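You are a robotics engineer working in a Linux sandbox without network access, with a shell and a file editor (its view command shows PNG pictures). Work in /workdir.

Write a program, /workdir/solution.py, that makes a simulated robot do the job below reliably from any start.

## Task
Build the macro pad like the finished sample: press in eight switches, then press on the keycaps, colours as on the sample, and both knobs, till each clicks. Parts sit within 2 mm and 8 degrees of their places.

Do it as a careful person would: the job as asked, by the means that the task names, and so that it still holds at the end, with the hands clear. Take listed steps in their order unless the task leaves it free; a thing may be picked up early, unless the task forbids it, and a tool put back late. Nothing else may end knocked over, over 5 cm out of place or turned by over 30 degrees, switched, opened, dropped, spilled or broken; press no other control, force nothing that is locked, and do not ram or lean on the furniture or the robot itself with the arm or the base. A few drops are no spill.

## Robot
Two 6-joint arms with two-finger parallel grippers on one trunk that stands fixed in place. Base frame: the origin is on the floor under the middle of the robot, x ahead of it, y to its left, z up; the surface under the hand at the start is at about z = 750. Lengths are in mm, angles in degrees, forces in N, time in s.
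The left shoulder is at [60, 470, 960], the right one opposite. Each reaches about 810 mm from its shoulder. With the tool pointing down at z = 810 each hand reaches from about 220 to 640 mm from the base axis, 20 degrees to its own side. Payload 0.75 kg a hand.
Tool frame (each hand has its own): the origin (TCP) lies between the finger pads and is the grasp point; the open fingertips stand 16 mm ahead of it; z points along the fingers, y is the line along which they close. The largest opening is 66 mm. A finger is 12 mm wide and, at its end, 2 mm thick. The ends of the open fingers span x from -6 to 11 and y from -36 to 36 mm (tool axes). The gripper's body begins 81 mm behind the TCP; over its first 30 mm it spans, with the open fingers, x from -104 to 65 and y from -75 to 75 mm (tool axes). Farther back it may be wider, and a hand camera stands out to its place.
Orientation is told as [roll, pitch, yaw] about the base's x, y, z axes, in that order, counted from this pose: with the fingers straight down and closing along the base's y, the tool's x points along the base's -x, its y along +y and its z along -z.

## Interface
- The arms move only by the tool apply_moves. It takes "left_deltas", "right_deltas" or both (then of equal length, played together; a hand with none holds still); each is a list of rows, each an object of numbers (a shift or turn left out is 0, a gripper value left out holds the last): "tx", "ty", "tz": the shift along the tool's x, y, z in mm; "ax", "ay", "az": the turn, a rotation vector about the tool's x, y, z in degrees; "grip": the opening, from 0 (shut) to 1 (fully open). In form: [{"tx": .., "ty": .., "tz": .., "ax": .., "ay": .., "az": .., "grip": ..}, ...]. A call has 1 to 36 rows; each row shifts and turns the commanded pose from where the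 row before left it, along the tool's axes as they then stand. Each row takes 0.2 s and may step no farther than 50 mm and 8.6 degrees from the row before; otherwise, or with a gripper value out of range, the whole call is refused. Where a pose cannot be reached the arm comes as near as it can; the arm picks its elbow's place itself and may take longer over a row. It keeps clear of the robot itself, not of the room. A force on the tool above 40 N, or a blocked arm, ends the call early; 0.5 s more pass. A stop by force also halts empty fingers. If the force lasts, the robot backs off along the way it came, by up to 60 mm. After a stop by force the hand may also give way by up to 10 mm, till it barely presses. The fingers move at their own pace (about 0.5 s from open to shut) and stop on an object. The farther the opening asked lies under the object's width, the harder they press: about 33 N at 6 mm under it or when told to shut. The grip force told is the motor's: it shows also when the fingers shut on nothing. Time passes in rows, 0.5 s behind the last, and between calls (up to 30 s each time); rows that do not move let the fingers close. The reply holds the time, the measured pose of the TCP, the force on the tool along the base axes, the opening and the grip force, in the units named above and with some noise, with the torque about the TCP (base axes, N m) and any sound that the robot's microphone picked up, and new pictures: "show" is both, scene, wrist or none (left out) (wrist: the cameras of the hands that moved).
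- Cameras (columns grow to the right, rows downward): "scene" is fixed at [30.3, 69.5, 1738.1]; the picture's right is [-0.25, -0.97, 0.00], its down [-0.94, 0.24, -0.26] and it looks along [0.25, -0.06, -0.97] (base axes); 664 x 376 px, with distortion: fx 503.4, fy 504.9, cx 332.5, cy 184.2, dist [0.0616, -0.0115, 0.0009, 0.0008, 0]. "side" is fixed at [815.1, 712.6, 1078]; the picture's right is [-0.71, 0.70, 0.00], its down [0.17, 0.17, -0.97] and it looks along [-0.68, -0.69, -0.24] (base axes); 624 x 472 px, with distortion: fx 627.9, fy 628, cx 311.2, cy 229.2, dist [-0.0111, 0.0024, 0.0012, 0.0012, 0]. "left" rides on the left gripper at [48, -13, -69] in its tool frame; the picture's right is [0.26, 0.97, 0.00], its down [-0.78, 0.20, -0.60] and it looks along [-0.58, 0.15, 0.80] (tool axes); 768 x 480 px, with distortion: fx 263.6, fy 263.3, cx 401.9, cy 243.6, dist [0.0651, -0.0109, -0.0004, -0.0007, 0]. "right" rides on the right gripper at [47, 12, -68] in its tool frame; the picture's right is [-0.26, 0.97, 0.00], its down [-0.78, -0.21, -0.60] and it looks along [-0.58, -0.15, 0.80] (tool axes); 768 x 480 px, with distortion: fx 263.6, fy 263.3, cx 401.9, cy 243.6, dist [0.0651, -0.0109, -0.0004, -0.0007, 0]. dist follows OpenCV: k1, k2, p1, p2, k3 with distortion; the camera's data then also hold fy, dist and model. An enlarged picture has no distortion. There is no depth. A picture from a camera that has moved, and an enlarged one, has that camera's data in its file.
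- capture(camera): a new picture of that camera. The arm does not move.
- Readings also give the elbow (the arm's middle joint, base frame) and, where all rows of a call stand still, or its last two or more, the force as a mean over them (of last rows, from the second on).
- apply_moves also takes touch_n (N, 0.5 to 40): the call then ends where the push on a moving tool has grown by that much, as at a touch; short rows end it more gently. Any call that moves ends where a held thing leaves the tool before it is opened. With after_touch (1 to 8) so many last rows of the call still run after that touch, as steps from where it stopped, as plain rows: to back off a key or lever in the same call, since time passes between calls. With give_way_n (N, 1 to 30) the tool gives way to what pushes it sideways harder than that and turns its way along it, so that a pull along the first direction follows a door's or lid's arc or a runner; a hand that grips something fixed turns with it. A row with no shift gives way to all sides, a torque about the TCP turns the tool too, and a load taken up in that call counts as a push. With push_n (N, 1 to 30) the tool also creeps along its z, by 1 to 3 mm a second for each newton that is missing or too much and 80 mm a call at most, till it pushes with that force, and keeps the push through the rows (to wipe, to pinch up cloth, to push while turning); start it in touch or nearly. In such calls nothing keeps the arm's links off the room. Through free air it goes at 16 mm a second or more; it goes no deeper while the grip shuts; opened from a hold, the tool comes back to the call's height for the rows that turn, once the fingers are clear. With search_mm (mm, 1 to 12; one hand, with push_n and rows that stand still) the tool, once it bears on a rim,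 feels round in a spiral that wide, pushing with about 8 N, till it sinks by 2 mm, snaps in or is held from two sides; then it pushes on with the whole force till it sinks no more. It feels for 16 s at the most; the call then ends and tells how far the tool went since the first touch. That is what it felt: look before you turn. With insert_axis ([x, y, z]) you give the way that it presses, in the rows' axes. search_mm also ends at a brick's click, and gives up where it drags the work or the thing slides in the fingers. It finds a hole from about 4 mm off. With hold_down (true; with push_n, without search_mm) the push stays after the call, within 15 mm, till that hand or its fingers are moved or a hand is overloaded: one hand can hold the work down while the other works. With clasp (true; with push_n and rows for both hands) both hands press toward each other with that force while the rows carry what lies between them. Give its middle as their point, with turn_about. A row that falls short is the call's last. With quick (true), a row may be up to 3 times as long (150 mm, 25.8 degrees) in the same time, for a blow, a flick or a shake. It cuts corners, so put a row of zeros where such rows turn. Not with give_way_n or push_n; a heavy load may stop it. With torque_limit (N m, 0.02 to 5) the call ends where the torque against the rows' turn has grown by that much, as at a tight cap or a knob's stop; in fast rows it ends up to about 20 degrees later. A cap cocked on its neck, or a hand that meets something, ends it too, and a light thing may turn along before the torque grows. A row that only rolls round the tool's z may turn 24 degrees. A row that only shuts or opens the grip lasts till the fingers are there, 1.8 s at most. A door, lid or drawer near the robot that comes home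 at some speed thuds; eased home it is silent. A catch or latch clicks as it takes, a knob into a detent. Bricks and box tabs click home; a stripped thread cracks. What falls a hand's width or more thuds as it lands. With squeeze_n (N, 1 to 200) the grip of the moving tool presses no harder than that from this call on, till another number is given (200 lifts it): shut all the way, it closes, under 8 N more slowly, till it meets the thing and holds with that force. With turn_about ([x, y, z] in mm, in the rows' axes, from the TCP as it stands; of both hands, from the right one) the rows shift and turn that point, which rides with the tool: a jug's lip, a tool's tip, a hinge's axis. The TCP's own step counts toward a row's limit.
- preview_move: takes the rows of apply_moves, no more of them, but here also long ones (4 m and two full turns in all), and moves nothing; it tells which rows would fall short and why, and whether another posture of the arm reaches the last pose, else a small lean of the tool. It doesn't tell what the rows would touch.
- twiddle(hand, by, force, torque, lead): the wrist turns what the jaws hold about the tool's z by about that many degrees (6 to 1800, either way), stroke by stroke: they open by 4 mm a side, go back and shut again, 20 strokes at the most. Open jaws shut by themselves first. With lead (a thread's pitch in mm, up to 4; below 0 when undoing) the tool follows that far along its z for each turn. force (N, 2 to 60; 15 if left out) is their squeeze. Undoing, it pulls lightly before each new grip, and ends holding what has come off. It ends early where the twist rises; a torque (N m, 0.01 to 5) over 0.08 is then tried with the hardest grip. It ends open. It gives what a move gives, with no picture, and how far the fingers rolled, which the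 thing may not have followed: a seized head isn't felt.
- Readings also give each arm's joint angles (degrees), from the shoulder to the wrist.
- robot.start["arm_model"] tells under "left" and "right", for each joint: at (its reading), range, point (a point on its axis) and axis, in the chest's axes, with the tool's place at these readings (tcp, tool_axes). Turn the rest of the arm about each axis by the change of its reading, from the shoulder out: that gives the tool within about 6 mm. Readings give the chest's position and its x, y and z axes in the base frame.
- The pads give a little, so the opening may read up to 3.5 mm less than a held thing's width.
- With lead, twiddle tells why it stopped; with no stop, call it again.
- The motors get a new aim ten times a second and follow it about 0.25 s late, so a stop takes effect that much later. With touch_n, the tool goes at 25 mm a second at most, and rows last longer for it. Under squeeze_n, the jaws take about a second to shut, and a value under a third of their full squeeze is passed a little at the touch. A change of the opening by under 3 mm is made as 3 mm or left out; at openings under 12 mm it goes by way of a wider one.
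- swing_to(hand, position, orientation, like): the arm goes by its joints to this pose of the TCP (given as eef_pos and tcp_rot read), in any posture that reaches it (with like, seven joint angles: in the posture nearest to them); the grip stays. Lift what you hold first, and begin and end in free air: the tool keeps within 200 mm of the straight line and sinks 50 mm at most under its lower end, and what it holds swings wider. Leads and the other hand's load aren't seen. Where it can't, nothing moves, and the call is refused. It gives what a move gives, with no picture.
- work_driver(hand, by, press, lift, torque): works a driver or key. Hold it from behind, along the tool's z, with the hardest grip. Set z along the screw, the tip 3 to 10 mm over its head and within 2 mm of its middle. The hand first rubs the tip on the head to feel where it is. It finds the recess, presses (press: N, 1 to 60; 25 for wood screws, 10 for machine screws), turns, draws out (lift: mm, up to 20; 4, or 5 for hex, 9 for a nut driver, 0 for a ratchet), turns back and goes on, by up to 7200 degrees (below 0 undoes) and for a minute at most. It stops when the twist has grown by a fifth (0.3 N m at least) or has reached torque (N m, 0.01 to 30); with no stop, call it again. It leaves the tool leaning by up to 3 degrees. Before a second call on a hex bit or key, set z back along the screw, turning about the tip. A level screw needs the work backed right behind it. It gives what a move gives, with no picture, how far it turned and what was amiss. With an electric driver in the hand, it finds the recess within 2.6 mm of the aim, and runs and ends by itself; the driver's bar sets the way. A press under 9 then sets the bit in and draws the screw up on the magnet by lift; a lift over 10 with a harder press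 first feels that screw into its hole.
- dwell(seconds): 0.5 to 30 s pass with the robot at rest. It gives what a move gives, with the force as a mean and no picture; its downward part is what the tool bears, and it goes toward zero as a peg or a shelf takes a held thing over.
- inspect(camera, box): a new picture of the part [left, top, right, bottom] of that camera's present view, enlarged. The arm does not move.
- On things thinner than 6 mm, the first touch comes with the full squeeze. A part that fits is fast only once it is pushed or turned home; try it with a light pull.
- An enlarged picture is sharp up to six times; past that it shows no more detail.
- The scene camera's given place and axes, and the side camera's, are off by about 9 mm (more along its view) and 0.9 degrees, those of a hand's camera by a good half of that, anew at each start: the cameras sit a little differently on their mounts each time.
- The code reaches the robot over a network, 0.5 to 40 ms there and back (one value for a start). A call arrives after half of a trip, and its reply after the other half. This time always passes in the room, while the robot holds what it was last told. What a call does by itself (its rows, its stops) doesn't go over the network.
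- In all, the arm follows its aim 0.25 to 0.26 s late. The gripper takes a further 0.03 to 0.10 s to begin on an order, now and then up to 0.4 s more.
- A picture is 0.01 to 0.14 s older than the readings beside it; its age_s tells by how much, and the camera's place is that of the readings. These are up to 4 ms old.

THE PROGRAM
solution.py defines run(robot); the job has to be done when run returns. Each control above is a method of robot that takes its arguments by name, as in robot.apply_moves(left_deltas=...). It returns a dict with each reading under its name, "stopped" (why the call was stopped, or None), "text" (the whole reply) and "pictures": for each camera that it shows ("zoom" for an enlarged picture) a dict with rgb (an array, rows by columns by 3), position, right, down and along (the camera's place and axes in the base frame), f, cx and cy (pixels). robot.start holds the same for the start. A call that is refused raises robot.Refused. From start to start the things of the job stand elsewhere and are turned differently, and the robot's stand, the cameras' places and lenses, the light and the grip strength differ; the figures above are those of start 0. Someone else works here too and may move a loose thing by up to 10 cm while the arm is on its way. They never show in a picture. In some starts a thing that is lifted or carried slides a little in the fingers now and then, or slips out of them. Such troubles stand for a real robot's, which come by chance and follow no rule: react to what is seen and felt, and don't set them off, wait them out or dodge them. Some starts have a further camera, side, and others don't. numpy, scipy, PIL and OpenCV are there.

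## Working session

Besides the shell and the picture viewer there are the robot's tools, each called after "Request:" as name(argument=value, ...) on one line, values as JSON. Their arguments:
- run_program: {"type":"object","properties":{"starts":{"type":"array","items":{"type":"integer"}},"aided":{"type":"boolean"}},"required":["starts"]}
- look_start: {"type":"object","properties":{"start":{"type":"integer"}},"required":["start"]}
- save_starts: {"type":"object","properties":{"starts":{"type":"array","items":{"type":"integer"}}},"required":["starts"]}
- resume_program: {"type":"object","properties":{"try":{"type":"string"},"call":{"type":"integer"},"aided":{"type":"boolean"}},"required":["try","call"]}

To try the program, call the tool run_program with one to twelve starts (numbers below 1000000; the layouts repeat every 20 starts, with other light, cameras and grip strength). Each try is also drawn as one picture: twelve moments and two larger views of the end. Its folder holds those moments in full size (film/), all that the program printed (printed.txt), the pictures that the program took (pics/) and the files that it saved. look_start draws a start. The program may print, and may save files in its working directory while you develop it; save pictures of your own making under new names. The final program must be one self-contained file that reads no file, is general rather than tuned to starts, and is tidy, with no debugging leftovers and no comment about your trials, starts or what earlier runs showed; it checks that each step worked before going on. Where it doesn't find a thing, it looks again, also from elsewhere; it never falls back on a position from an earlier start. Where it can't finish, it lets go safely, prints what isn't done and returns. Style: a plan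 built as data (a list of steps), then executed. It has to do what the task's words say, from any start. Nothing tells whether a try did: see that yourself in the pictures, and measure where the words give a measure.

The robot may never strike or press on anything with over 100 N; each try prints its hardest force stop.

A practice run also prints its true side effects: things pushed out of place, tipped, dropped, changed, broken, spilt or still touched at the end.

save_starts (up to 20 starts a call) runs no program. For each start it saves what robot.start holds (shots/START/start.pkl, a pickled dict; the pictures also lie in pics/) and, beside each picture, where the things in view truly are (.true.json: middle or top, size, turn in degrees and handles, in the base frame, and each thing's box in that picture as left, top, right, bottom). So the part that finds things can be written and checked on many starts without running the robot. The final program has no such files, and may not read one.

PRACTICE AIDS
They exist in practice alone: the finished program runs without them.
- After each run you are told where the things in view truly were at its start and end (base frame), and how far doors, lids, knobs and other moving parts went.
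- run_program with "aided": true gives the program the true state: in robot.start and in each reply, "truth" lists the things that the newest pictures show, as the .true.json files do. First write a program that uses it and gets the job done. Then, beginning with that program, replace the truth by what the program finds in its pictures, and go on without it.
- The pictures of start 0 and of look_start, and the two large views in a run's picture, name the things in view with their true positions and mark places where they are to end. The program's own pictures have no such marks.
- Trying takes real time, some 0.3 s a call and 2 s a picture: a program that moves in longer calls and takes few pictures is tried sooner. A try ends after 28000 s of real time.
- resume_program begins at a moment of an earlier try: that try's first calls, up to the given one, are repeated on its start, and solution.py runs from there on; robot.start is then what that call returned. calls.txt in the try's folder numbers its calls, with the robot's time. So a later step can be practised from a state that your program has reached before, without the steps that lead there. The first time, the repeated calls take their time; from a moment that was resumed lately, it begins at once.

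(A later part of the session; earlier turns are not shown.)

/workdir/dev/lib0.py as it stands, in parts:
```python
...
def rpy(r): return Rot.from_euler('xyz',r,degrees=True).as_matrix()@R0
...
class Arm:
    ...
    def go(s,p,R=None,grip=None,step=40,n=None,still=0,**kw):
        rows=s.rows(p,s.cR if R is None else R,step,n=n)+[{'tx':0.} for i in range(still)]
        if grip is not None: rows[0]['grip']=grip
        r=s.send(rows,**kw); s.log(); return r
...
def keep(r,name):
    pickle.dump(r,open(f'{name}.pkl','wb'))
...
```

Request:
run_program(starts=[0,1,2])

```text
start 0: the program crashed; ended at 53 s after 67 calls; force stops 0; side effects: none; picture: runs/003_start0/film.png
truly, at the start (base frame, mm): macro pad case middle [411.0, 113.0, 765.0], turned -81.0 degrees; key switch middle [257.0, 90.0, 758.0], turned 14.0 degrees; red blank keycap middle [359.0, -159.0, 755.0], turned 97.0 degrees; key switch middle [248.0, 283.0, 758.0], turned -62.0 degrees; white blank keycap middle [293.0, -94.0, 760.0], turned -177.0 degrees; key switch middle [467.0, 324.0, 758.0], turned 106.0 degrees; teal blank keycap middle [286.0, -225.0, 755.0], turned 29.0 degrees; key switch middle [494.0, 133.0, 758.0], turned 38.0 degrees; yellow blank keycap middle [290.0, 239.0, 755.0], turned 11.0 degrees; key switch middle [441.0, 219.0, 758.0], turned 11.0 degrees; teal blank keycap middle [260.0, 46.0, 755.0], turned 174.0 degrees; key switch middle [310.0, 357.0, 758.0], turned 115.0 degrees; yellow blank keycap middle [351.0, -203.0, 755.0], turned -147.0 degrees; key switch middle [256.0, 432.0, 758.0], turned 20.0 degrees; white blank keycap middle [357.0, 214.0, 755.0], turned -72.0 degrees; key switch middle [226.0, 379.0, 758.0], turned 21.0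 degrees
truly, at the end (base frame, mm): macro pad case middle [411.0, 113.0, 765.0], turned -81.0 degrees; key switch middle [257.0, 90.0, 758.0], turned 14.0 degrees; red blank keycap middle [359.0, -159.0, 755.0], turned 97.0 degrees; key switch middle [248.0, 283.0, 758.0], turned -62.0 degrees; white blank keycap middle [293.0, -94.0, 760.0], turned -177.0 degrees; key switch middle [467.0, 324.0, 758.0], turned 106.0 degrees; teal blank keycap middle [286.0, -225.0, 755.0], turned 29.0 degrees; key switch middle [494.0, 133.0, 758.0], turned 38.0 degrees; yellow blank keycap middle [290.0, 239.0, 755.0], turned 11.0 degrees; key switch middle [441.0, 219.0, 758.0], turned 11.0 degrees; teal blank keycap middle [260.0, 46.0, 755.0], turned 174.0 degrees; key switch middle [310.0, 357.0, 758.0], turned 115.0 degrees; yellow blank keycap middle [351.0, -203.0, 755.0], turned -147.0 degrees; key switch middle [256.0, 432.0, 758.0], turned 20.0 degrees; white blank keycap middle [357.0, 214.0, 755.0], turned -72.0 degrees; key switch middle [226.0, 379.0, 758.0], turned 21.0 degrees
-0.1, 0.4, 1.1]
tri 40.9 0.59 [0.4 0.4 0.4 0.8 0.8 0.8] | [ 0.3  -0.14  0.18  0.63  0.78  0.83] | [ 0.01 -0.03  0.04  0.04  0.05 -0.05] [2.6, -2.4, 4.2]
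tri 41.6 0.51 [0.6 0.6 0.6 1.2 1.2 1.2] | [ 0.49 -0.07  0.24  1.02  1.27  0.9 ] | [ 0.02  0.   -0.03 -0.06 -0.05  0.07] [-1.1, 1.6, 2.1]
tri 42.3 1.09 [0.8 0.8 0.8 1.6 1.6 1.6] | [0.62 0.41 0.26 1.47 1.95 1.48] | [ 0.    0.02 -0.04 -0.01 -0.03 -0.01] [-2.5, 3.0, 1.6]
tri 43.0 0.71 [1. 1. 1. 2. 2. 2.] | [0.94 0.48 0.59 1.62 2.02 2.25] | [-0.02 -0.05  0.03  0.04 -0.09  0.03] [-0.5, 0.9, 1.1]
tri 43.8 0.72 [1.2 1.2 1.2 2.4 2.4 2.4] | [1.06 0.82 0.6  2.14 2.62 2.3 ] | [ 0.06  0.01  0.11  0.02 -0.09 -0.03] [0.4, 0.4, 1.9]
tri 44.5 0.78 [1.4 1.4 1.4 2.8 2.8 2.8] | [1.27 0.8  1.01 2.6  2.67 2.87] | [-0.06  0.03  0.   -0.04  0.06  0.  ] [-0.5, 0.9, 2.0]
tri 45.2 0.88 [1.6 1.6 1.6 3.2 3.2 3.2] | [1.49 1.02 1.   2.89 3.21 2.88] | [ 0.03  0.01  0.01  0.07 -0.08 -0.01] [1.8, -0.5, 3.0]
tri 45.9 0.85 [1.8 1.8 1.8 3.6 3.6 3.6] | [1.63 1.2  1.19 3.46 3.47 3.43] | [-0.01  0.03  0.03  0.    0.06  0.04] [0.6, -0.2, 1.3]
tri 46.7 0.83 [2. 2. 2. 4. 4. 4.] | [1.79 1.38 1.35 3.9  3.92 3.93] | [ 0.02 -0.05  0.07  0.06 -0.09 -0.06] [-0.2, -1.5, 2.4]
tri 47.4 1.0 [2.2 2.2 2.2 4.4 4.4 4.4] | [2.02 1.64 1.6  4.06 4.51 4.14] | [-0.   -0.01  0.01 -0.   -0.08  0.03] [1.1, -0.4, 2.8]
tri 48.1 0.65 [2.4 2.4 2.4 4.8 4.8 4.8] | [2.18 1.83 1.83 4.55 4.84 4.7 ] | [ 0.04 -0.   -0.02  0.01 -0.02 -0.03] [0.9, 0.2, 2.7]
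[2.21 1.83 1.97 4.64 4.77 4.7 ]
[2.22 1.88 1.98 4.66 4.85 4.69]
[2.26 1.92 2.03 4.6  4.83 4.74]
Traceback (most recent call last):
  File "solution.py", line 82, in run
    goq(q0-amp*2,n=max(n,2),tag=f'n{n}'); goq(q0,n=n,tag=f'n{n}');goq(q0,tag='still'); goq(q0+amp*2,n=n,tag=f'n{n}'); goq(q0,n=n,tag=f'n{n}');goq(q0,tag='still')
    ~~~^^^^^^^^^^^^^^^^^^^^^^^^^^^^^^^^^
  File "solution.py", line 71, in goq
    r=L.send(L.rows(p,R,n=n)+[{'tx':0.}]*still)
  File "solution.py", line 24, in send
    r=s.robot.apply_moves(**{s.side+'_deltas':rows},**kw); s.read(r); return r
Refused: row 1 steps farther than a row can; nothing moved

start 1: the program crashed; ended at 52 s after 67 calls; force stops 0; side effects: none; picture: runs/003_start1/film.png
truly, at the start (base frame, mm): macro pad case middle [505.0, 42.0, 765.0], turned -92.0 degrees; key switch middle [609.0, 232.0, 758.0], turned -176.0 degrees; red blank keycap middle [468.0, -247.0, 755.0], turned -120.0 degrees; key switch middle [596.0, -29.0, 758.0], turned -116.0 degrees; white blank keycap middle [474.0, -292.0, 755.0], turned 139.0 degrees; key switch middle [422.0, 10.0, 758.0], turned -102.0 degrees; teal blank keycap middle [420.0, -297.0, 755.0], turned 58.0 degrees; key switch middle [332.0, 64.0, 758.0], turned -79.0 degrees; yellow blank keycap middle [414.0, 69.0, 755.0], turned -178.0 degrees; key switch middle [604.0, 112.0, 758.0], turned -44.0 degrees; teal blank keycap middle [395.0, -191.0, 760.0], turned 143.0 degrees; key switch middle [375.0, -83.0, 763.0], turned 36.0 degrees; yellow blank keycap middle [376.0, 156.0, 755.0], turned 47.0 degrees; key switch middle [484.0, 322.0, 758.0], turned 123.0 degrees; white blank keycap middle [385.0, 7.0, 755.0], turned 132.0 degrees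; key switch middle [345.0, 105.0, 758.0], turned 170.0 degrees
truly, at the end (base frame, mm): macro pad case middle [505.0, 42.0, 765.0], turned -92.0 degrees; key switch middle [609.0, 232.0, 758.0], turned -176.0 degrees; red blank keycap middle [468.0, -247.0, 755.0], turned -120.0 degrees; key switch middle [596.0, -29.0, 758.0], turned -116.0 degrees; white blank keycap middle [474.0, -292.0, 755.0], turned 139.0 degrees; key switch middle [422.0, 10.0, 758.0], turned -102.0 degrees; teal blank keycap middle [420.0, -297.0, 755.0], turned 58.0 degrees; key switch middle [332.0, 64.0, 758.0], turned -79.0 degrees; yellow blank keycap middle [414.0, 69.0, 755.0], turned -178.0 degrees; key switch middle [604.0, 112.0, 758.0], turned -44.0 degrees; teal blank keycap middle [395.0, -191.0, 760.0], turned 143.0 degrees; key switch middle [375.0, -83.0, 763.0], turned 36.0 degrees; yellow blank keycap middle [376.0, 156.0, 755.0], turned 47.0 degrees; key switch middle [484.0, 322.0, 758.0], turned 123.0 degrees; white blank keycap middle [385.0, 7.0, 755.0], turned 132.0 degrees; key switch middle [345.0, 105.0, 758.0], turned 170.0 degrees
[0.5, 0.1, 1.5]
tri 40.3 0.62 [0.4 0.4 0.4 0.8 0.8 0.8] | [ 0.19 -0.4   0.19  0.89  0.46  0.44] | [ 0.02  0.03  0.02  0.07 -0.04 -0.06] [1.6, -0.3, 2.2]
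tri 41.1 0.5 [0.6 0.6 0.6 1.2 1.2 1.2] | [ 0.46 -0.06  0.33  1.02  1.02  1.17] | [ 0.05 -0.11  0.08 -0.06 -0.1   0.01] [1.7, -2.5, 2.7]
tri 41.9 0.63 [0.8 0.8 0.8 1.6 1.6 1.6] | [0.59 0.14 0.5  1.82 1.46 1.47] | [ 0.02 -0.01  0.01 -0.05 -0.03  0.01] [1.7, -1.0, 2.1]
tri 42.7 1.19 [1. 1. 1. 2. 2. 2.] | [0.84 0.3  0.71 1.81 2.   1.7 ] | [-0.03  0.03 -0.11 -0.04  0.13 -0.03] [-0.7, 1.1, 0.6]
tri 43.4 0.84 [1.2 1.2 1.2 2.4 2.4 2.4] | [1.02 0.46 0.72 2.24 2.14 2.26] | [-0.01 -0.03  0.09  0.03 -0.01  0.01] [2.3, -1.2, 2.5]
tri 44.1 0.88 [1.4 1.4 1.4 2.8 2.8 2.8] | [1.24 0.86 0.78 2.6  2.84 2.94] | [-0.03 -0.03  0.03 -0.04 -0.01  0.04] [1.4, -1.2, 2.3]
tri 44.9 0.85 [1.6 1.6 1.6 3.2 3.2 3.2] | [1.4  0.87 1.3  3.2  3.02 3.  ] | [ 0.01 -0.04  0.    0.06  0.   -0.03] [1.7, -1.4, 2.9]
tri 45.6 0.85 [1.8 1.8 1.8 3.6 3.6 3.6] | [1.52 0.92 1.89 3.62 3.04 3.46] | [-0.01  0.01 -0.08  0.04  0.09  0.02] [0.8, 0.7, 0.8]
tri 46.4 0.85 [2. 2. 2. 4. 4. 4.] | [1.72 1.16 1.77 4.09 3.64 3.6 ] | [-0.01 -0.03  0.14 -0.02 -0.12 -0.03] [1.2, -1.3, 1.9]
tri 47.1 0.58 [2.2 2.2 2.2 4.4 4.4 4.4] | [2.14 1.52 1.94 4.24 3.97 4.51] | [-0.03  0.01 -0.03  0.02  0.06  0.07] [1.1, -0.4, 2.1]
tri 47.8 1.04 [2.4 2.4 2.4 4.8 4.8 4.8] | [2.2  1.85 1.89 4.78 4.96 4.56] | [ 0.01 -0.02  0.12 -0.02 -0.03  0.02] [-0.6, 1.2, 1.9]
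[2.22 1.9  1.9  4.8  5.04 4.55]
[2.21 1.88 2.08 4.8  4.88 4.53]
[2.22 1.95 2.04 4.82 5.   4.53]
Traceback (most recent call last):
  File "solution.py", line 82, in run
    goq(q0-amp*2,n=max(n,2),tag=f'n{n}'); goq(q0,n=n,tag=f'n{n}');goq(q0,tag='still'); goq(q0+amp*2,n=n,tag=f'n{n}'); goq(q0,n=n,tag=f'n{n}');goq(q0,tag='still')
    ~~~^^^^^^^^^^^^^^^^^^^^^^^^^^^^^^^^^
  File "solution.py", line 71, in goq
    r=L.send(L.rows(p,R,n=n)+[{'tx':0.}]*still)
  File "solution.py", line 24, in send
    r=s.robot.apply_moves(**{s.side+'_deltas':rows},**kw); s.read(r); return r
Refused: row 1 steps farther than a row can; nothing moved

start 2: the program crashed; ended at 54 s after 67 calls; force stops 0; side effects: none; picture: runs/003_start2/film.png
truly, at the start (base frame, mm): macro pad case middle [398.0, 114.0, 765.0], turned -82.0 degrees; key switch middle [271.0, 119.0, 758.0], turned -91.0 degrees; red blank keycap middle [337.0, -197.0, 755.0], turned 46.0 degrees; key switch middle [484.0, 413.0, 758.0], turned 2.0 degrees; white blank keycap middle [298.0, 73.0, 755.0], turned -103.0 degrees; key switch middle [443.0, 420.0, 758.0], turned -126.0 degrees; teal blank keycap middle [262.0, -86.0, 760.0], turned 162.0 degrees; key switch middle [329.0, 460.0, 758.0], turned 166.0 degrees; yellow blank keycap middle [473.0, 252.0, 755.0], turned -42.0 degrees; key switch middle [310.0, 166.0, 758.0], turned 15.0 degrees; teal blank keycap middle [379.0, -137.0, 755.0], turned -136.0 degrees; key switch middle [231.0, 93.0, 758.0], turned 130.0 degrees; yellow blank keycap middle [236.0, 256.0, 755.0], turned -21.0 degrees; key switch middle [241.0, 159.0, 758.0], turned -90.0 degrees; white blank keycap middle [242.0, 0.0, 760.0], turned 120.0 degrees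; key switch middle [502.0, 362.0, 758.0], turned 25.0 degrees
truly, at the end (base frame, mm): macro pad case middle [398.0, 114.0, 765.0], turned -82.0 degrees; key switch middle [271.0, 119.0, 758.0], turned -91.0 degrees; red blank keycap middle [337.0, -197.0, 755.0], turned 46.0 degrees; key switch middle [484.0, 413.0, 758.0], turned 2.0 degrees; white blank keycap middle [298.0, 73.0, 755.0], turned -103.0 degrees; key switch middle [443.0, 420.0, 758.0], turned -126.0 degrees; teal blank keycap middle [262.0, -86.0, 760.0], turned 162.0 degrees; key switch middle [329.0, 460.0, 758.0], turned 166.0 degrees; yellow blank keycap middle [473.0, 252.0, 755.0], turned -42.0 degrees; key switch middle [310.0, 166.0, 758.0], turned 15.0 degrees; teal blank keycap middle [379.0, -137.0, 755.0], turned -136.0 degrees; key switch middle [231.0, 93.0, 758.0], turned 130.0 degrees; yellow blank keycap middle [236.0, 256.0, 755.0], turned -21.0 degrees; key switch middle [241.0, 159.0, 758.0], turned -90.0 degrees; white blank keycap middle [242.0, 0.0, 760.0], turned 120.0 degrees; key switch middle [502.0, 362.0, 758.0], turned 25.0 degrees
0.07  0.05] [-1.9, 3.7, 1.2]
tri 42.1 0.84 [0.4 0.4 0.4 0.8 0.8 0.8] | [ 0.28  0.21 -0.26  0.04  1.03  0.87] | [ 0.03 -0.08  0.06  0.03 -0.11  0.01] [-1.3, 2.9, 1.1]
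tri 43.0 0.9 [0.6 0.6 0.6 1.2 1.2 1.2] | [0.43 0.18 0.22 0.66 0.98 1.23] | [-0.01  0.05 -0.01  0.01  0.04 -0.06] [0.8, -1.2, 1.8]
tri 43.7 0.85 [0.8 0.8 0.8 1.6 1.6 1.6] | [0.66 0.2  0.61 0.93 1.2  1.68] | [0.05 0.04 0.   0.04 0.02 0.09] [-0.7, 0.1, 1.1]
tri 44.4 0.82 [1. 1. 1. 2. 2. 2.] | [0.89 0.49 0.63 1.21 1.78 1.81] | [ 0.03  0.04 -0.03  0.05  0.04 -0.04] [1.0, -0.5, 1.8]
tri 45.2 0.83 [1.2 1.2 1.2 2.4 2.4 2.4] | [1.02 0.83 0.59 1.82 2.5  2.15] | [-0.01 -0.09  0.12 -0.06 -0.08  0.02] [0.2, 1.6, 1.1]
tri 46.0 0.57 [1.4 1.4 1.4 2.8 2.8 2.8] | [1.24 0.98 0.99 2.15 2.55 2.75] | [-0.03 -0.04  0.01  0.02 -0.03  0.02] [-0.7, 2.0, 2.0]
tri 46.8 0.67 [1.6 1.6 1.6 3.2 3.2 3.2] | [1.52 1.28 1.1  2.46 3.22 3.4 ] | [-0.01  0.05 -0.09  0.01  0.1  -0.02] [-1.6, 2.0, 2.6]
tri 47.5 0.5 [1.8 1.8 1.8 3.6 3.6 3.6] | [1.75 1.35 1.37 2.79 3.33 3.9 ] | [-0.03 -0.02  0.04 -0.02 -0.01 -0.03] [0.6, -1.2, 1.4]
tri 48.2 0.85 [2. 2. 2. 4. 4. 4.] | [1.94 1.57 1.48 3.19 3.8  4.04] | [-0.02  0.06 -0.07 -0.03  0.12 -0.06] [-0.2, 0.4, 1.0]
tri 49.0 0.55 [2.2 2.2 2.2 4.4 4.4 4.4] | [2.12 1.69 1.95 3.69 4.13 4.61] | [-0.01  0.05 -0.05 -0.03  0.09  0.06] [-0.9, 0.8, 1.4]
tri 49.7 0.49 [2.4 2.4 2.4 4.8 4.8 4.8] | [2.3  1.86 1.94 3.91 4.56 5.  ] | [ 0.01 -0.03  0.06  0.06 -0.04 -0.02] [0.6, -0.5, 1.6]
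[2.3  1.99 1.98 4.05 4.87 5.02]
[2.31 1.96 2.11 4.05 4.77 5.03]
[2.3  2.03 2.04 4.07 4.91 5.  ]
Traceback (most recent call last):
  File "solution.py", line 82, in run
    goq(q0-amp*2,n=max(n,2),tag=f'n{n}'); goq(q0,n=n,tag=f'n{n}');goq(q0,tag='still'); goq(q0+amp*2,n=n,tag=f'n{n}'); goq(q0,n=n,tag=f'n{n}');goq(q0,tag='still')
    ~~~^^^^^^^^^^^^^^^^^^^^^^^^^^^^^^^^^
  File "solution.py", line 71, in goq
    r=L.send(L.rows(p,R,n=n)+[{'tx':0.}]*still)
  File "solution.py", line 24, in send
    r=s.robot.apply_moves(**{s.side+'_deltas':rows},**kw); s.read(r); return r
Refused: row 1 steps farther than a row can; nothing moved
```

```bash
cd /workdir; ls -la --time-style=full-iso runs/003_start*/printed.txt runs/003_start*/solution.py; head -12 runs/003_start0/printed.txt | cut -c1-300; python3 -c "import matplotlib; print(matplotlib.__version__)"; cat > dev/plot.py <<'E'
import numpy as np, cv2
COL=[(200,0,0),(0,140,0),(0,0,220),(0,150,200),(180,0,180),(120,120,0),(0,0,0),(100,100,100)]
def panel(series,w=440,h=300,title='',dots=True,line=True):
    im=np.full((h,w,3),255,np.uint8)
    X=np.concatenate([s[0] for s in series]);Y=np.concatenate([s[1] for s in series])
    x0,x1,y0,y1=X.min(),X.max(),Y.min(),Y.max()
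    if x1==x0:x1+=1
    if y1==y0:y1+=1
    f=lambda x,y:(int(40+(x-x0)/(x1-x0)*(w-50)),int(h-20-(y-y0)/(y1-y0)*(h-40)))
    for a,b,ax in((x0,x1,0),(y0,y1,1)):
        st=10**np.floor(np.log10((b-a)/2)); 
        if (b-a)/st>10: st*=2
        for v in np.arange(np.ceil(a/st),np.floor(b/st)+1)*st:
            p,q=(f(v,y0),f(v,y1)) if ax==0 else (f(x0,v),f(x1,v))
            cv2.line(im,p,q,(150,150,150) if abs(v)<1e-9 else (230,230,230),1)
            cv2.putText(im,'%g'%round(v,4),(p[0]-10,h-5) if ax==0 else (0,p[1]+4),0,.35,(0,0,0))
    for i,(x,y) in enumerate(series):
        pts=np.array([f(a,b) for a,b in zip(x,y)])
        if line: cv2.polylines(im,[pts],False,COL[i%8],1,cv2.LINE_AA)
        if dots:
            for p in pts: cv2.circle(im,tuple(int(v) for v in p),2,COL[i%8],-1)
    cv2.putText(im,title,(45,14),0,.45,(0,0,0))
    return im
def grid(ims,n):
    ims=list(ims)
    h=max(i.shape[0] for i in ims); w=max(i.shape[1] for i in ims)
    ims=[cv2.copyMakeBorder(i,0,h-i.shape[0],0,w-i.shape[1],cv2.BORDER_CONSTANT) for i in ims]
    while len(ims)%n: ims.append(np.zeros_like(ims[0]))
    return np.vstack([np.hstack(ims[i:i+n]) for i in range(0,len(ims),n)])
E
cat > dev/a1.py <<'E'
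import re,sys; sys.path.insert(0,'dev')
from plot import *
D=[]
for s in range(3):
    rows=[]
    for l in open(f'runs/003_start{s}/printed.txt'):
        if l.startswith('tri'):
            g=re.findall(r'\[([^\]]*)\]',l); rows.append([np.array(g[0].split(),float),np.array(g[1].split(),float)])
    D.append(np.array(rows))
cv2.imwrite('dev/o.png',grid([panel([(np.arange(len(d)),d[:,1,j]-d[:,0,j]) for d in D],title=f'J{j+1} err') for j in range(6)],3))
E
python3 dev/a1.py
```

```text
-rw-r--r-- 1 agent agent 9444 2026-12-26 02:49:07.213133166 +0000 runs/003_start0/printed.txt
-rw-r--r-- 1 agent agent 4295 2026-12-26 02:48:14.112569125 +0000 runs/003_start0/solution.py
-rw-r--r-- 1 agent agent 9444 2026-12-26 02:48:58.554106162 +0000 runs/003_start1/printed.txt
-rw-r--r-- 1 agent agent 4295 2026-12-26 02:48:04.218080238 +0000 runs/003_start1/solution.py
-rw-r--r-- 1 agent agent 9436 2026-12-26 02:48:54.455967431 +0000 runs/003_start2/printed.txt
-rw-r--r-- 1 agent agent 4295 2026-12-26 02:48:01.982793919 +0000 runs/003_start2/solution.py
 right t 2.1 cmd [ 330. -330. 1000.] err [ 1.6  2.  -2.6] rot [0. 0. 0.] rerr [0.2 0.6 0.1] F [6.5, 4.2, 2.1] op 66.1 0.1 None
 left t 3.9 cmd [400. 113. 900.] err [-3.2  1.1  4.1] rot [0. 0. 0.] rerr [ 0.3  0.1 -0.2] F [-7.2, 7.3, 0.7] op 66.1 0.0 None
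every row is in reach
tri 4.6 0.74 [0.2 0.2 0.2 0.4 0.4 0.4] | [ 0.14  0.15 -0.27  0.24  0.89  0.17] | [ 0.08 -0.02  0.08 -0.08  0.03  0.1 ] [-8.2, 8.9, -1.2]
tri 5.3 0.79 [0.4 0.4 0.4 0.8 0.8 0.8] | [ 0.21  0.23 -0.32  0.55  1.    0.66] | [ 0.01 -0.1   0.04  0.01 -0.07  0.02] [-0.8, -0.3, 0.6]
tri 6.1 1.16 [0.6 0.6 0.6 1.2 1.2 1.2] | [0.35 0.27 0.08 1.18 1.08 1.11] | [-0.03 -0.04  0.13 -0.01 -0.06 -0.04] [2.2, -0.6, 2.3]
tri 6.8 0.73 [0.8 0.8 0.8 1.6 1.6 1.6] | [0.62 0.29 0.32 1.29 1.45 1.24] | [-0.    0.04 -0.01  0.08  0.07 -0.07] [1.7, -0.3, 2.9]
tri 7.5 0.7 [1. 1. 1. 2. 2. 2.] | [0.78 0.47 0.43 1.88 2.04 1.83] | [ 0.03  0.06 -0.01 -0.02 -0.01  0.04] [-0.1, 0.5, 1.8]
tri 8.3 0.68 [1.2 1.2 1.2 2.4 2.4 2.4] | [1.06 0.72 0.41 2.28 2.6  2.49] | [-0.05  0.    0.01 -0.02 -0.08 -0.01] [1.4, -0.9, 2.7]
tri 9.0 0.78 [1.4 1.4 1.4 2.8 2.8 2.8] | [1.22 0.82 1.   2.81 2.86 2.55] | [ 0.    0.    0.01 -0.05 -0.03  0.02] [-0.5, 1.1, 1.3]
tri 9.7 0.75 [1.6 1.6 1.6 3.2 3.2 3.2] | [1.48 1.   1.16 3.07 3.04 3.21] | [ 0.04 -0.07  0.06 -0.01 -0.12 -0.04] [0.0, 0.5, 2.5]
tri 10.4 0.69 [1.8 1.8 1.8 3.6 3.6 3.6] | [1.72 1.17 1.58 3.32 3.27 3.33] | [-0.   -0.04 -0.07  0.04  0.05 -0.06] [2.2, -0.6, 3.0]Traceback (most recent call last):
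  File "<string>", line 1, in <module>
    import matplotlib; print(matplotlib.__version__)
    ^^^^^^^^^^^^^^^^^
ModuleNotFoundError: No module named 'matplotlib'
```

View /workdir/dev/o.png

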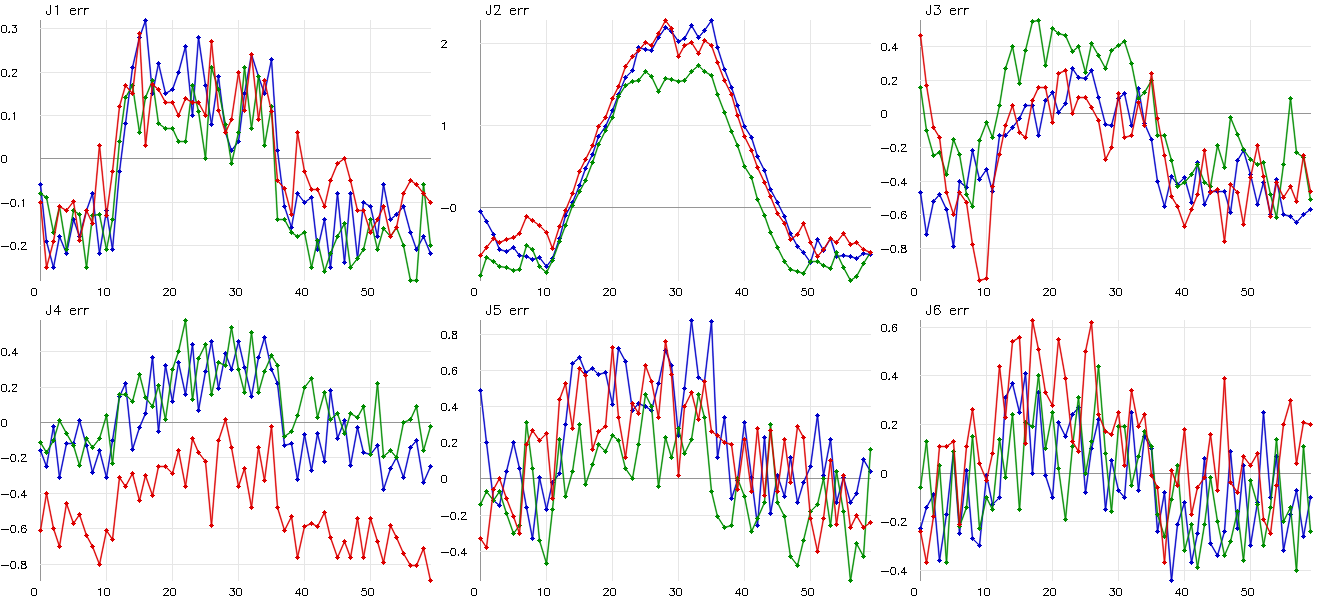

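```bash
cd /workdir && cat dev/lib0.py > solution.py; cat >> solution.py <<'E'
def run(robot):
    sys.stdout=open('log.txt','w')
    L,Rr=Arm(robot,'left'),Arm(robot,'right')
    Rr.go([330,-330,1000],rpy([0,0,0]))
    def zoom(name,box):
        r=robot.inspect(camera='left',box=box); keep(r,name)
    def zat(name,w,z):
        c=L.r['pictures']['left']; d=np.array(w)-c['position']
        u=c['cx']+c['f']*(d@c['right'])/(d@c['along']); v=c['cy']+c['f']*(d@c['down'])/(d@c['along'])
        a,b=384/z,240/z
        u=min(max(u,a),768-a); v=min(max(v,b),480-b)
        zoom(name,[u-a,v-b,u+a,v+b])
    # case from several sides
    for i,(p,r) in enumerate([([430,113,850],[0,0,9]),([411,90,840],[0,0,-60]),([411,130,840],[0,0,80]),([400,113,850],[0,-25,9])]):
        L.go(p,rpy(r),grip=1,still=2,show='wrist'); zat(f'case{i}',[411,113,768],2.5)
    # sample
    for i,(p,r) in enumerate([([420,-40,850],[0,0,0]),([400,-30,830],[0,-30,-20]),([400,-20,830],[15,-10,-70])]):
        L.go(p,rpy(r),grip=1,still=2,show='wrist'); zat(f'sample{i}',[410,-40,775],2.5)
    L.go([400,50,900],rpy([0,0,0]))
    # switch, cap, knob held
    for name,w,yaw in (('sw',[441,219,758],11),('cap',[357,214,755],18)):
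        L.go([w[0],w[1],860],rpy([0,0,yaw]))
        L.go([w[0],w[1],810],rpy([0,0,yaw]),step=15,still=2,show='wrist'); zat(name+'0',w,5)
        L.go([w[0],w[1],810],rpy([0,-35,yaw]),step=15,still=2,show='wrist'); zat(name+'1',w,5)
        L.go([w[0],w[1],810],rpy([0,-35,yaw-50]),step=15,still=2,show='wrist'); zat(name+'2',w,5)
        L.go([w[0],w[1],860],rpy([0,0,yaw]))
    for g in (1,0.6,0.45,0.25,0):
        L.go(L.cp,grip=g,still=3,show='wrist'); keep(L.r,f'fing{g}w'); zoom(f'fing{g}',[274,130,530,290])
    L.go(L.cp,grip=1)
    sys.stdout.flush()
E
```

```text
(no output)
```

Request:
run_program(starts=[0], aided=true)

```text
start 0: the program ran to its end; ended at 46 s after 43 calls; force stops 1, the hardest at 40 N; side effects: none; picture: runs/004_start0/film.png
truly, at the start (base frame, mm): macro pad case middle [411.0, 113.0, 765.0], turned -81.0 degrees; key switch middle [257.0, 90.0, 758.0], turned 14.0 degrees; red blank keycap middle [359.0, -159.0, 755.0], turned 97.0 degrees; key switch middle [248.0, 283.0, 758.0], turned -62.0 degrees; white blank keycap middle [293.0, -94.0, 760.0], turned -177.0 degrees; key switch middle [467.0, 324.0, 758.0], turned 106.0 degrees; teal blank keycap middle [286.0, -225.0, 755.0], turned 29.0 degrees; key switch middle [494.0, 133.0, 758.0], turned 38.0 degrees; yellow blank keycap middle [290.0, 239.0, 755.0], turned 11.0 degrees; key switch middle [441.0, 219.0, 758.0], turned 11.0 degrees; teal blank keycap middle [260.0, 46.0, 755.0], turned 174.0 degrees; key switch middle [310.0, 357.0, 758.0], turned 115.0 degrees; yellow blank keycap middle [351.0, -203.0, 755.0], turned -147.0 degrees; key switch middle [256.0, 432.0, 758.0], turned 20.0 degrees; white blank keycap middle [357.0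, 214.0, 755.0], turned -72.0 degrees; key switch middle [226.0, 379.0, 758.0], turned 21.0 degrees
truly, at the end (base frame, mm): macro pad case middle [388.0, 129.0, 765.0], turned -83.0 degrees; key switch middle [257.0, 90.0, 758.0], turned 14.0 degrees; red blank keycap middle [359.0, -159.0, 755.0], turned 97.0 degrees; key switch middle [248.0, 283.0, 758.0], turned -62.0 degrees; white blank keycap middle [293.0, -94.0, 760.0], turned -177.0 degrees; key switch middle [467.0, 324.0, 758.0], turned 106.0 degrees; teal blank keycap middle [286.0, -225.0, 755.0], turned 29.0 degrees; key switch middle [494.0, 133.0, 758.0], turned 38.0 degrees; yellow blank keycap middle [290.0, 239.0, 755.0], turned 11.0 degrees; key switch middle [449.0, 223.0, 758.0], turned -4.0 degrees; teal blank keycap middle [260.0, 46.0, 755.0], turned 174.0 degrees; key switch middle [310.0, 357.0, 758.0], turned 115.0 degrees; yellow blank keycap middle [351.0, -203.0, 755.0], turned -147.0 degrees; key switch middle [256.0, 432.0, 758.0], turned 20.0 degrees; white blank keycap middle [357.0, 214.0, 755.0], turned -72.0 degrees; key switch middle [226.0, 379.0, 758.0], turned 21.0 degrees
```

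```bash
cd /workdir && cut -c1-190 runs/004_start0/log.txt; cat > dev/mont.py <<'E'
import sys,pickle,cv2,numpy as np
sys.path.insert(0,'/workdir/dev')
from plot import grid
d,n,sc=sys.argv[1],int(sys.argv[2]),float(sys.argv[3])
ims=[]
for f in sys.argv[4:]:
    if f.endswith('.png'): im=cv2.imread(f'{d}/{f}')
    else:
        p=pickle.load(open(f'{d}/{f}.pkl','rb'))['pictures']; im=list(p.values())[0]['rgb'][...,::-1].copy()
    im=cv2.resize(im,None,fx=sc,fy=sc,interpolation=cv2.INTER_AREA); cv2.putText(im,f,(3,14),0,.5,(255,255,0)); ims.append(im)
cv2.imwrite('/workdir/dev/o.png',grid(ims,n))
E
python3 dev/mont.py runs/004_start0 3 0.62 case0 case1 case2 case3 sample0 sample1 sample2 sw0 sw1 sw2 cap0 cap1 cap2 fing0.25 fing0
```

```text
 right t 2.2 cmd [ 330. -330. 1000.] err [ 1.4  2.  -2.3] rot [0. 0. 0.] rerr [0.2 0.6 0.1] F [6.5, 4.1, 2.0] op 66.1 0.1 None
 left t 4.5 cmd [430. 113. 850.] err [-2.6 -1.1  1.5] rot [0. 0. 9.] rerr [ 0.2  0.1 -0.3] F [-8.0, 7.6, 2.1] op 66.1 0.0 None
 left t 7.3 cmd [411.  90. 840.] err [0.9 0.7 3.7] rot [  0.   0. -60.] rerr [ 0.  -0.2  0.5] F [-4.7, 4.0, 2.0] op 66.1 0.0 None
 left t 11.8 cmd [411. 130. 840.] err [ -2.6   1.8 -14.6] rot [ 0.  0. 80.] rerr [1.1 1.3 0. ] F [8.8, -7.9, -2.8] op 66.1 0.1 None
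 left t 14.9 cmd [400. 113. 850.] err [ -0.4   2.7 -12.9] rot [  0. -25.   9.] rerr [1.1 0.9 0.5] F [5.8, -7.8, -2.9] op 66.1 0.1 None
 left t 16.5 cmd [420. -40. 850.] err [-1.9 19.6 17.4] rot [0. 0. 0.] rerr [-0.7 -4.6  1.5] F [-7.0, 9.0, 4.1] op 66.1 0.2 None
 left t 18.5 cmd [400. -30. 830.] err [ -0.1  26.3 -20.1] rot [ -0. -30. -20.] rerr [ 2.2 -2.8  1.5] F [5.8, -11.2, -4.1] op 66.1 0.2 None
 left t 20.9 cmd [400. -20. 830.] err [-1.7 21.8  1.8] rot [ 15. -10. -70.] rerr [ 0.3 -3.9  1.2] F [-5.8, 11.7, 1.1] op 66.1 0.0 None
 left t 23.3 cmd [400.  50. 900.] err [ -8.3  20.5 -17.7] rot [0. 0. 0.] rerr [ 1.6 -2.7  0.7] F [9.5, -10.8, -1.3] op 66.1 0.0 None
 left t 24.8 cmd [441. 219. 860.] err [-12.6  20.4  -6.7] rot [ 0.  0. 11.] rerr [ 0.9 -2.5  0.8] F [8.7, -6.1, -2.4] op 66.1 0.1 None
 left t 26.5 cmd [441. 219. 810.] err [-3.5 18.5 10.4] rot [ 0.  0. 11.] rerr [-0.4 -4.   1.1] F [1.3, -1.0, 3.5] op 66.1 0.1 None
 left t 28.5 cmd [441. 219. 810.] err [-4.5 22.2 -1.2] rot [  0. -35.  11.] rerr [ 0.1 -2.8  1.3] F [4.7, -2.8, -2.0] op 66.1 0.1 None
 left t 30.6 cmd [441. 219. 810.] err [-6.6 21.1 -4.9] rot [  0. -35. -39.] rerr [ 0.1 -2.8  6.3] F [6.1, -4.2, -7.1] op 66.1 0.0 None
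 left t 31.4 cmd [441. 219. 860.] err [-10.5  24.9 -57.6] rot [ 0.  0. 11.] rerr [ -5.1 -35.8 -41.8] F [-0.2, -1.5, -5.1] op 66.1 0.1 None
 left t 32.3 cmd [357. 214. 860.] err [ 55.   46.  -70.7] rot [ 0.  0. 18.] rerr [ -3.7 -37.  -45.3] F [5.7, -3.5, -3.5] op 66.1 0.0 None
 left t 33.9 cmd [357. 214. 810.] err [ 76.8  33.5 -43.2] rot [ 0.  0. 18.] rerr [ -3.8 -38.  -45.3] F [-0.8, 1.2, 2.4] op 65.8 0.0 stopped in row 6 (left hand): the force on the tool passed
 left t 34.6 cmd [357. 214. 810.] err [ 79.   33.5 -40.7] rot [  0. -35.  18.] rerr [ -0.3  -4.4 -46.9] F [4.3, 0.0, 1.6] op 65.8 0.0 None
 left t 35.4 cmd [357. 214. 810.] err [ 79.   33.6 -40.5] rot [  0. -35. -32.] rerr [-2.1 -4.1  3. ] F [3.7, -1.9, 0.5] op 66.1 0.1 None
 left t 37.0 cmd [357. 214. 860.] err [ 70.5  37.4 -90.9] rot [ 0.  0. 18.] rerr [ -2.8 -30.5 -34.7] F [0.4, -0.7, -0.9] op 65.8 0.0 None
 left t 38.3 cmd [357. 214. 860.] err [ 70.9  37.1 -90.5] rot [ 0.  0. 18.] rerr [ -2.9 -30.6 -34.4] F [0.4, -0.4, -1.8] op 66.1 0.0 None
 left t 39.9 cmd [357. 214. 860.] err [ 70.4  37.3 -90.6] rot [ 0.  0. 18.] rerr [ -2.8 -30.3 -34.4] F [0.1, -0.3, -1.3] op 39.9 0.0 None
 left t 41.4 cmd [357. 214. 860.] err [ 71.4  36.8 -89.6] rot [ 0.  0. 18.] rerr [ -3.  -30.6 -34.2] F [1.3, -1.4, -0.8] op 30.1 0.1 None
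 left t 42.8 cmd [357. 214. 860.] err [ 71.3  36.9 -89.5] rot [ 0.  0. 18.] rerr [ -2.9 -30.5 -34.2] F [1.1, 0.2, -2.9] op 17.1 0.1 None
 left t 44.4 cmd [357. 214. 860.] err [ 72.3  35.9 -88.5] rot [ 0.  0. 18.] rerr [ -2.8 -30.9 -34.1] F [1.9, -0.9, -1.9] op 0.0 25.5 None
 left t 45.6 cmd [357. 214. 860.] err [ 72.3  35.8 -88.3] rot [ 0.  0. 18.] rerr [ -2.9 -30.9 -33.9] F [2.0, -1.2, -2.6] op 66.1 0.1 None
```

View /workdir/dev/o.png

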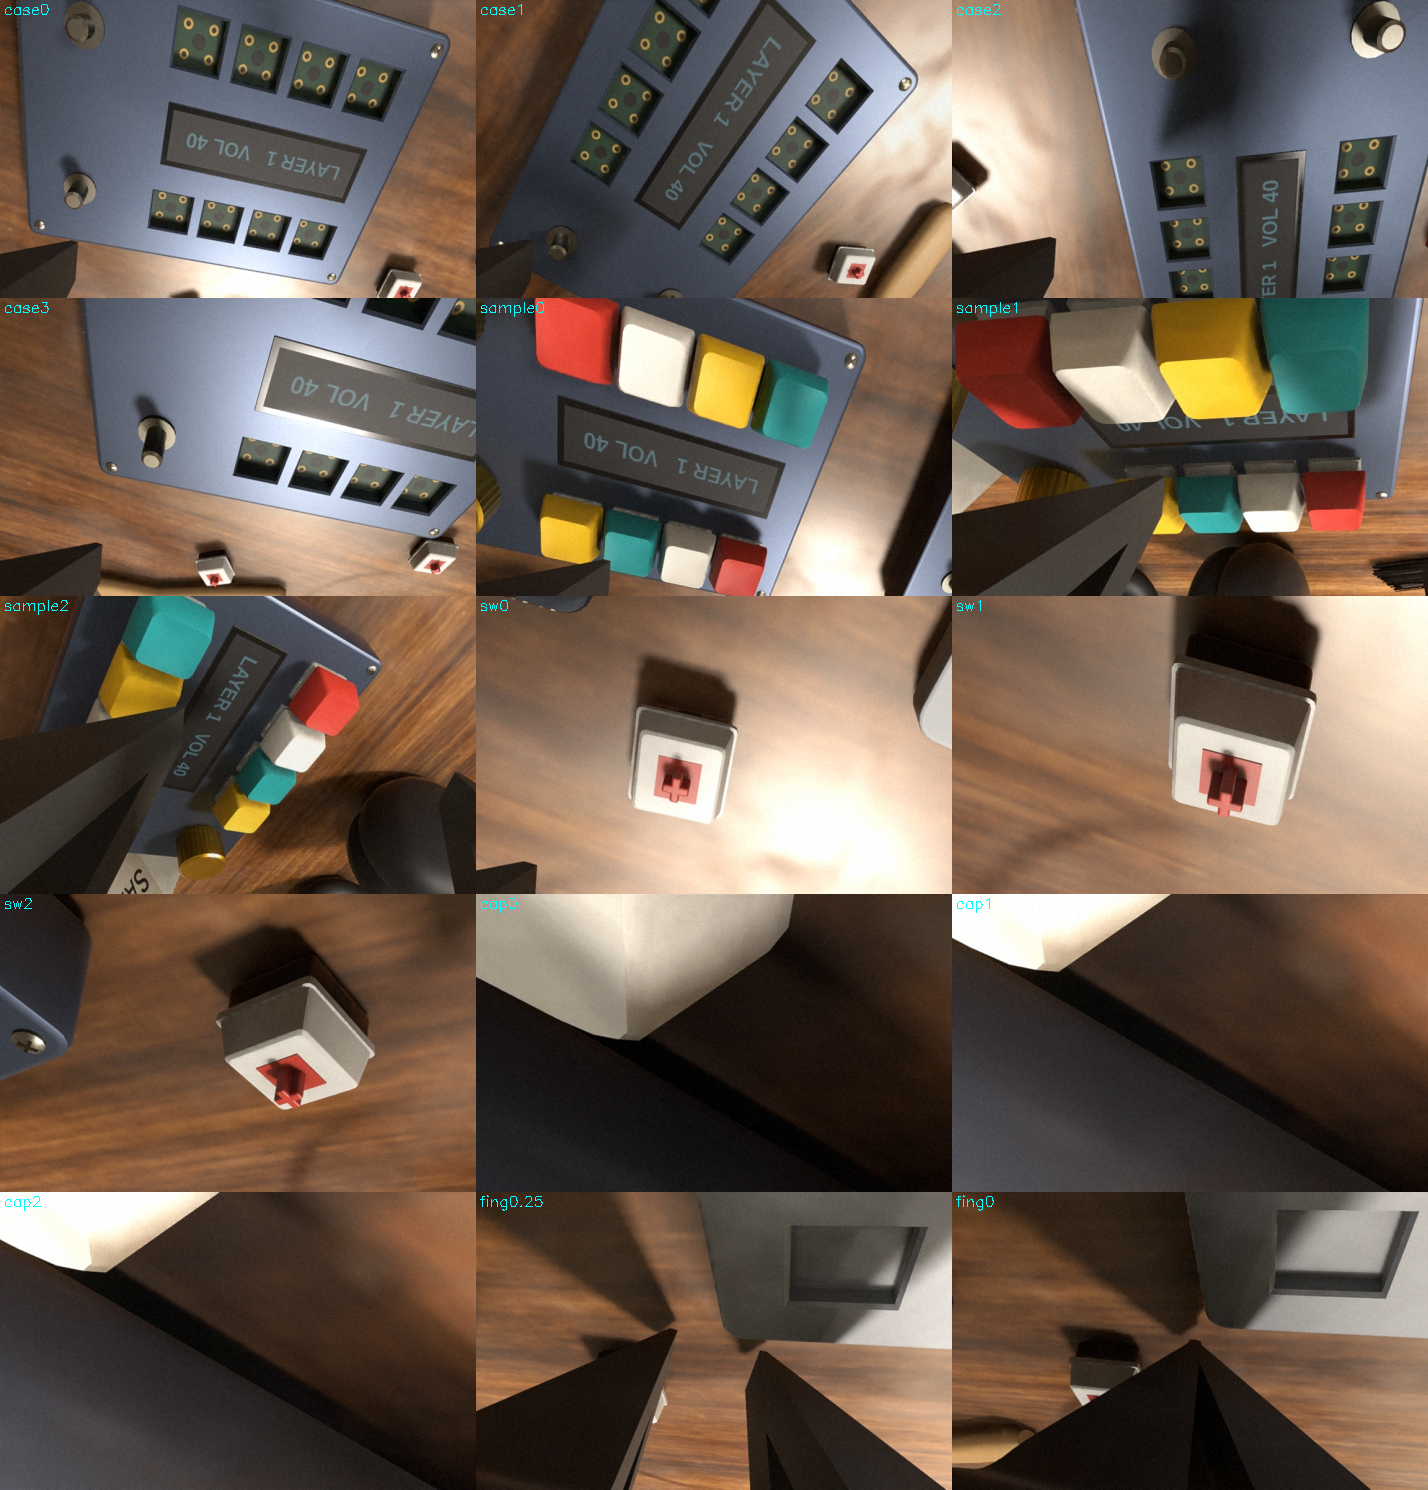

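```bash
cd /workdir && cat > dev/g1.py <<'E'
import pickle,cv2,numpy as np
p=pickle.load(open('runs/002_start0/d.pkl','rb'))['pictures']['zoom']
print({k:v for k,v in p.items() if k!='rgb'})
im=p['rgb'][...,::-1].copy()
def inter(a,b,c,d):
    h=lambda q:np.r_[q,1.]
    x=np.cross(np.cross(h(a),h(b)),np.cross(h(c),h(d))); return x[:2]/x[2]
K=np.array([[p['f'],0,p['cx']],[0,p['f'],p['cy']],[0,0,1]])
# screws & socket corners, guessed model
img=np.array([[105,118],[663,254],[132,461],[309,205],[621,277],[301,317],[570,370],[541,433],[291,389]],float)
obj=np.array([[59,-41,0],[-59,-41,0],[59,41,0]],float)
ok,rv,tv=cv2.solveP3P(obj,img[:3],K,None,cv2.SOLVEPNP_AP3P)
for r,t in zip(rv,tv):
    R=cv2.Rodrigues(r)[0]; C=(-R.T@t).ravel(); 
    d=(R.T@np.linalg.inv(K)@np.c_[img,np.ones(len(img))].T).T
    print(C.round(1),(C+d*(-C[2]/d[:,2])[:,None]).round(1)[3:,:2].tolist())
E
python3 dev/g1.py
```

```text
{'position': array([357.5,  89.6, 896.4]), 'right': array([-0.4018,  0.9156, -0.013 ]), 'down': array([0.7292, 0.3285, 0.6002]), 'along': array([ 0.5538,  0.2317, -0.7997]), 'f': 543.1, 'cx': 383.2, 'cy': 480.6, 'age_s': 0.121}
[ 32.6 -71.8 116.2] [[22.4, -34.4], [-51.9, -34.0], [20.3, -10.0], [-52.5, -7.8], [-54.8, 14.3], [19.8, 10.4]]
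[-77.3 -44.3  53.6] [[-9.8, -36.5], [-56.2, -38.4], [-10.3, -20.8], [-54.6, -28.7], [-53.9, -21.1], [-9.4, -8.4]]
[ 16.  -62.8 123.9] [[19.8, -34.3], [-52.1, -34.3], [18.3, -10.0], [-50.8, -9.9], [-51.2, 9.9], [18.4, 9.6]]
[59.7 57.6 12. ] [[38.0, -9.9], [-10.0, -5.3], [48.8, 25.9], [29.8, 30.3], [39.0, 38.8], [51.9, 35.3]]
```

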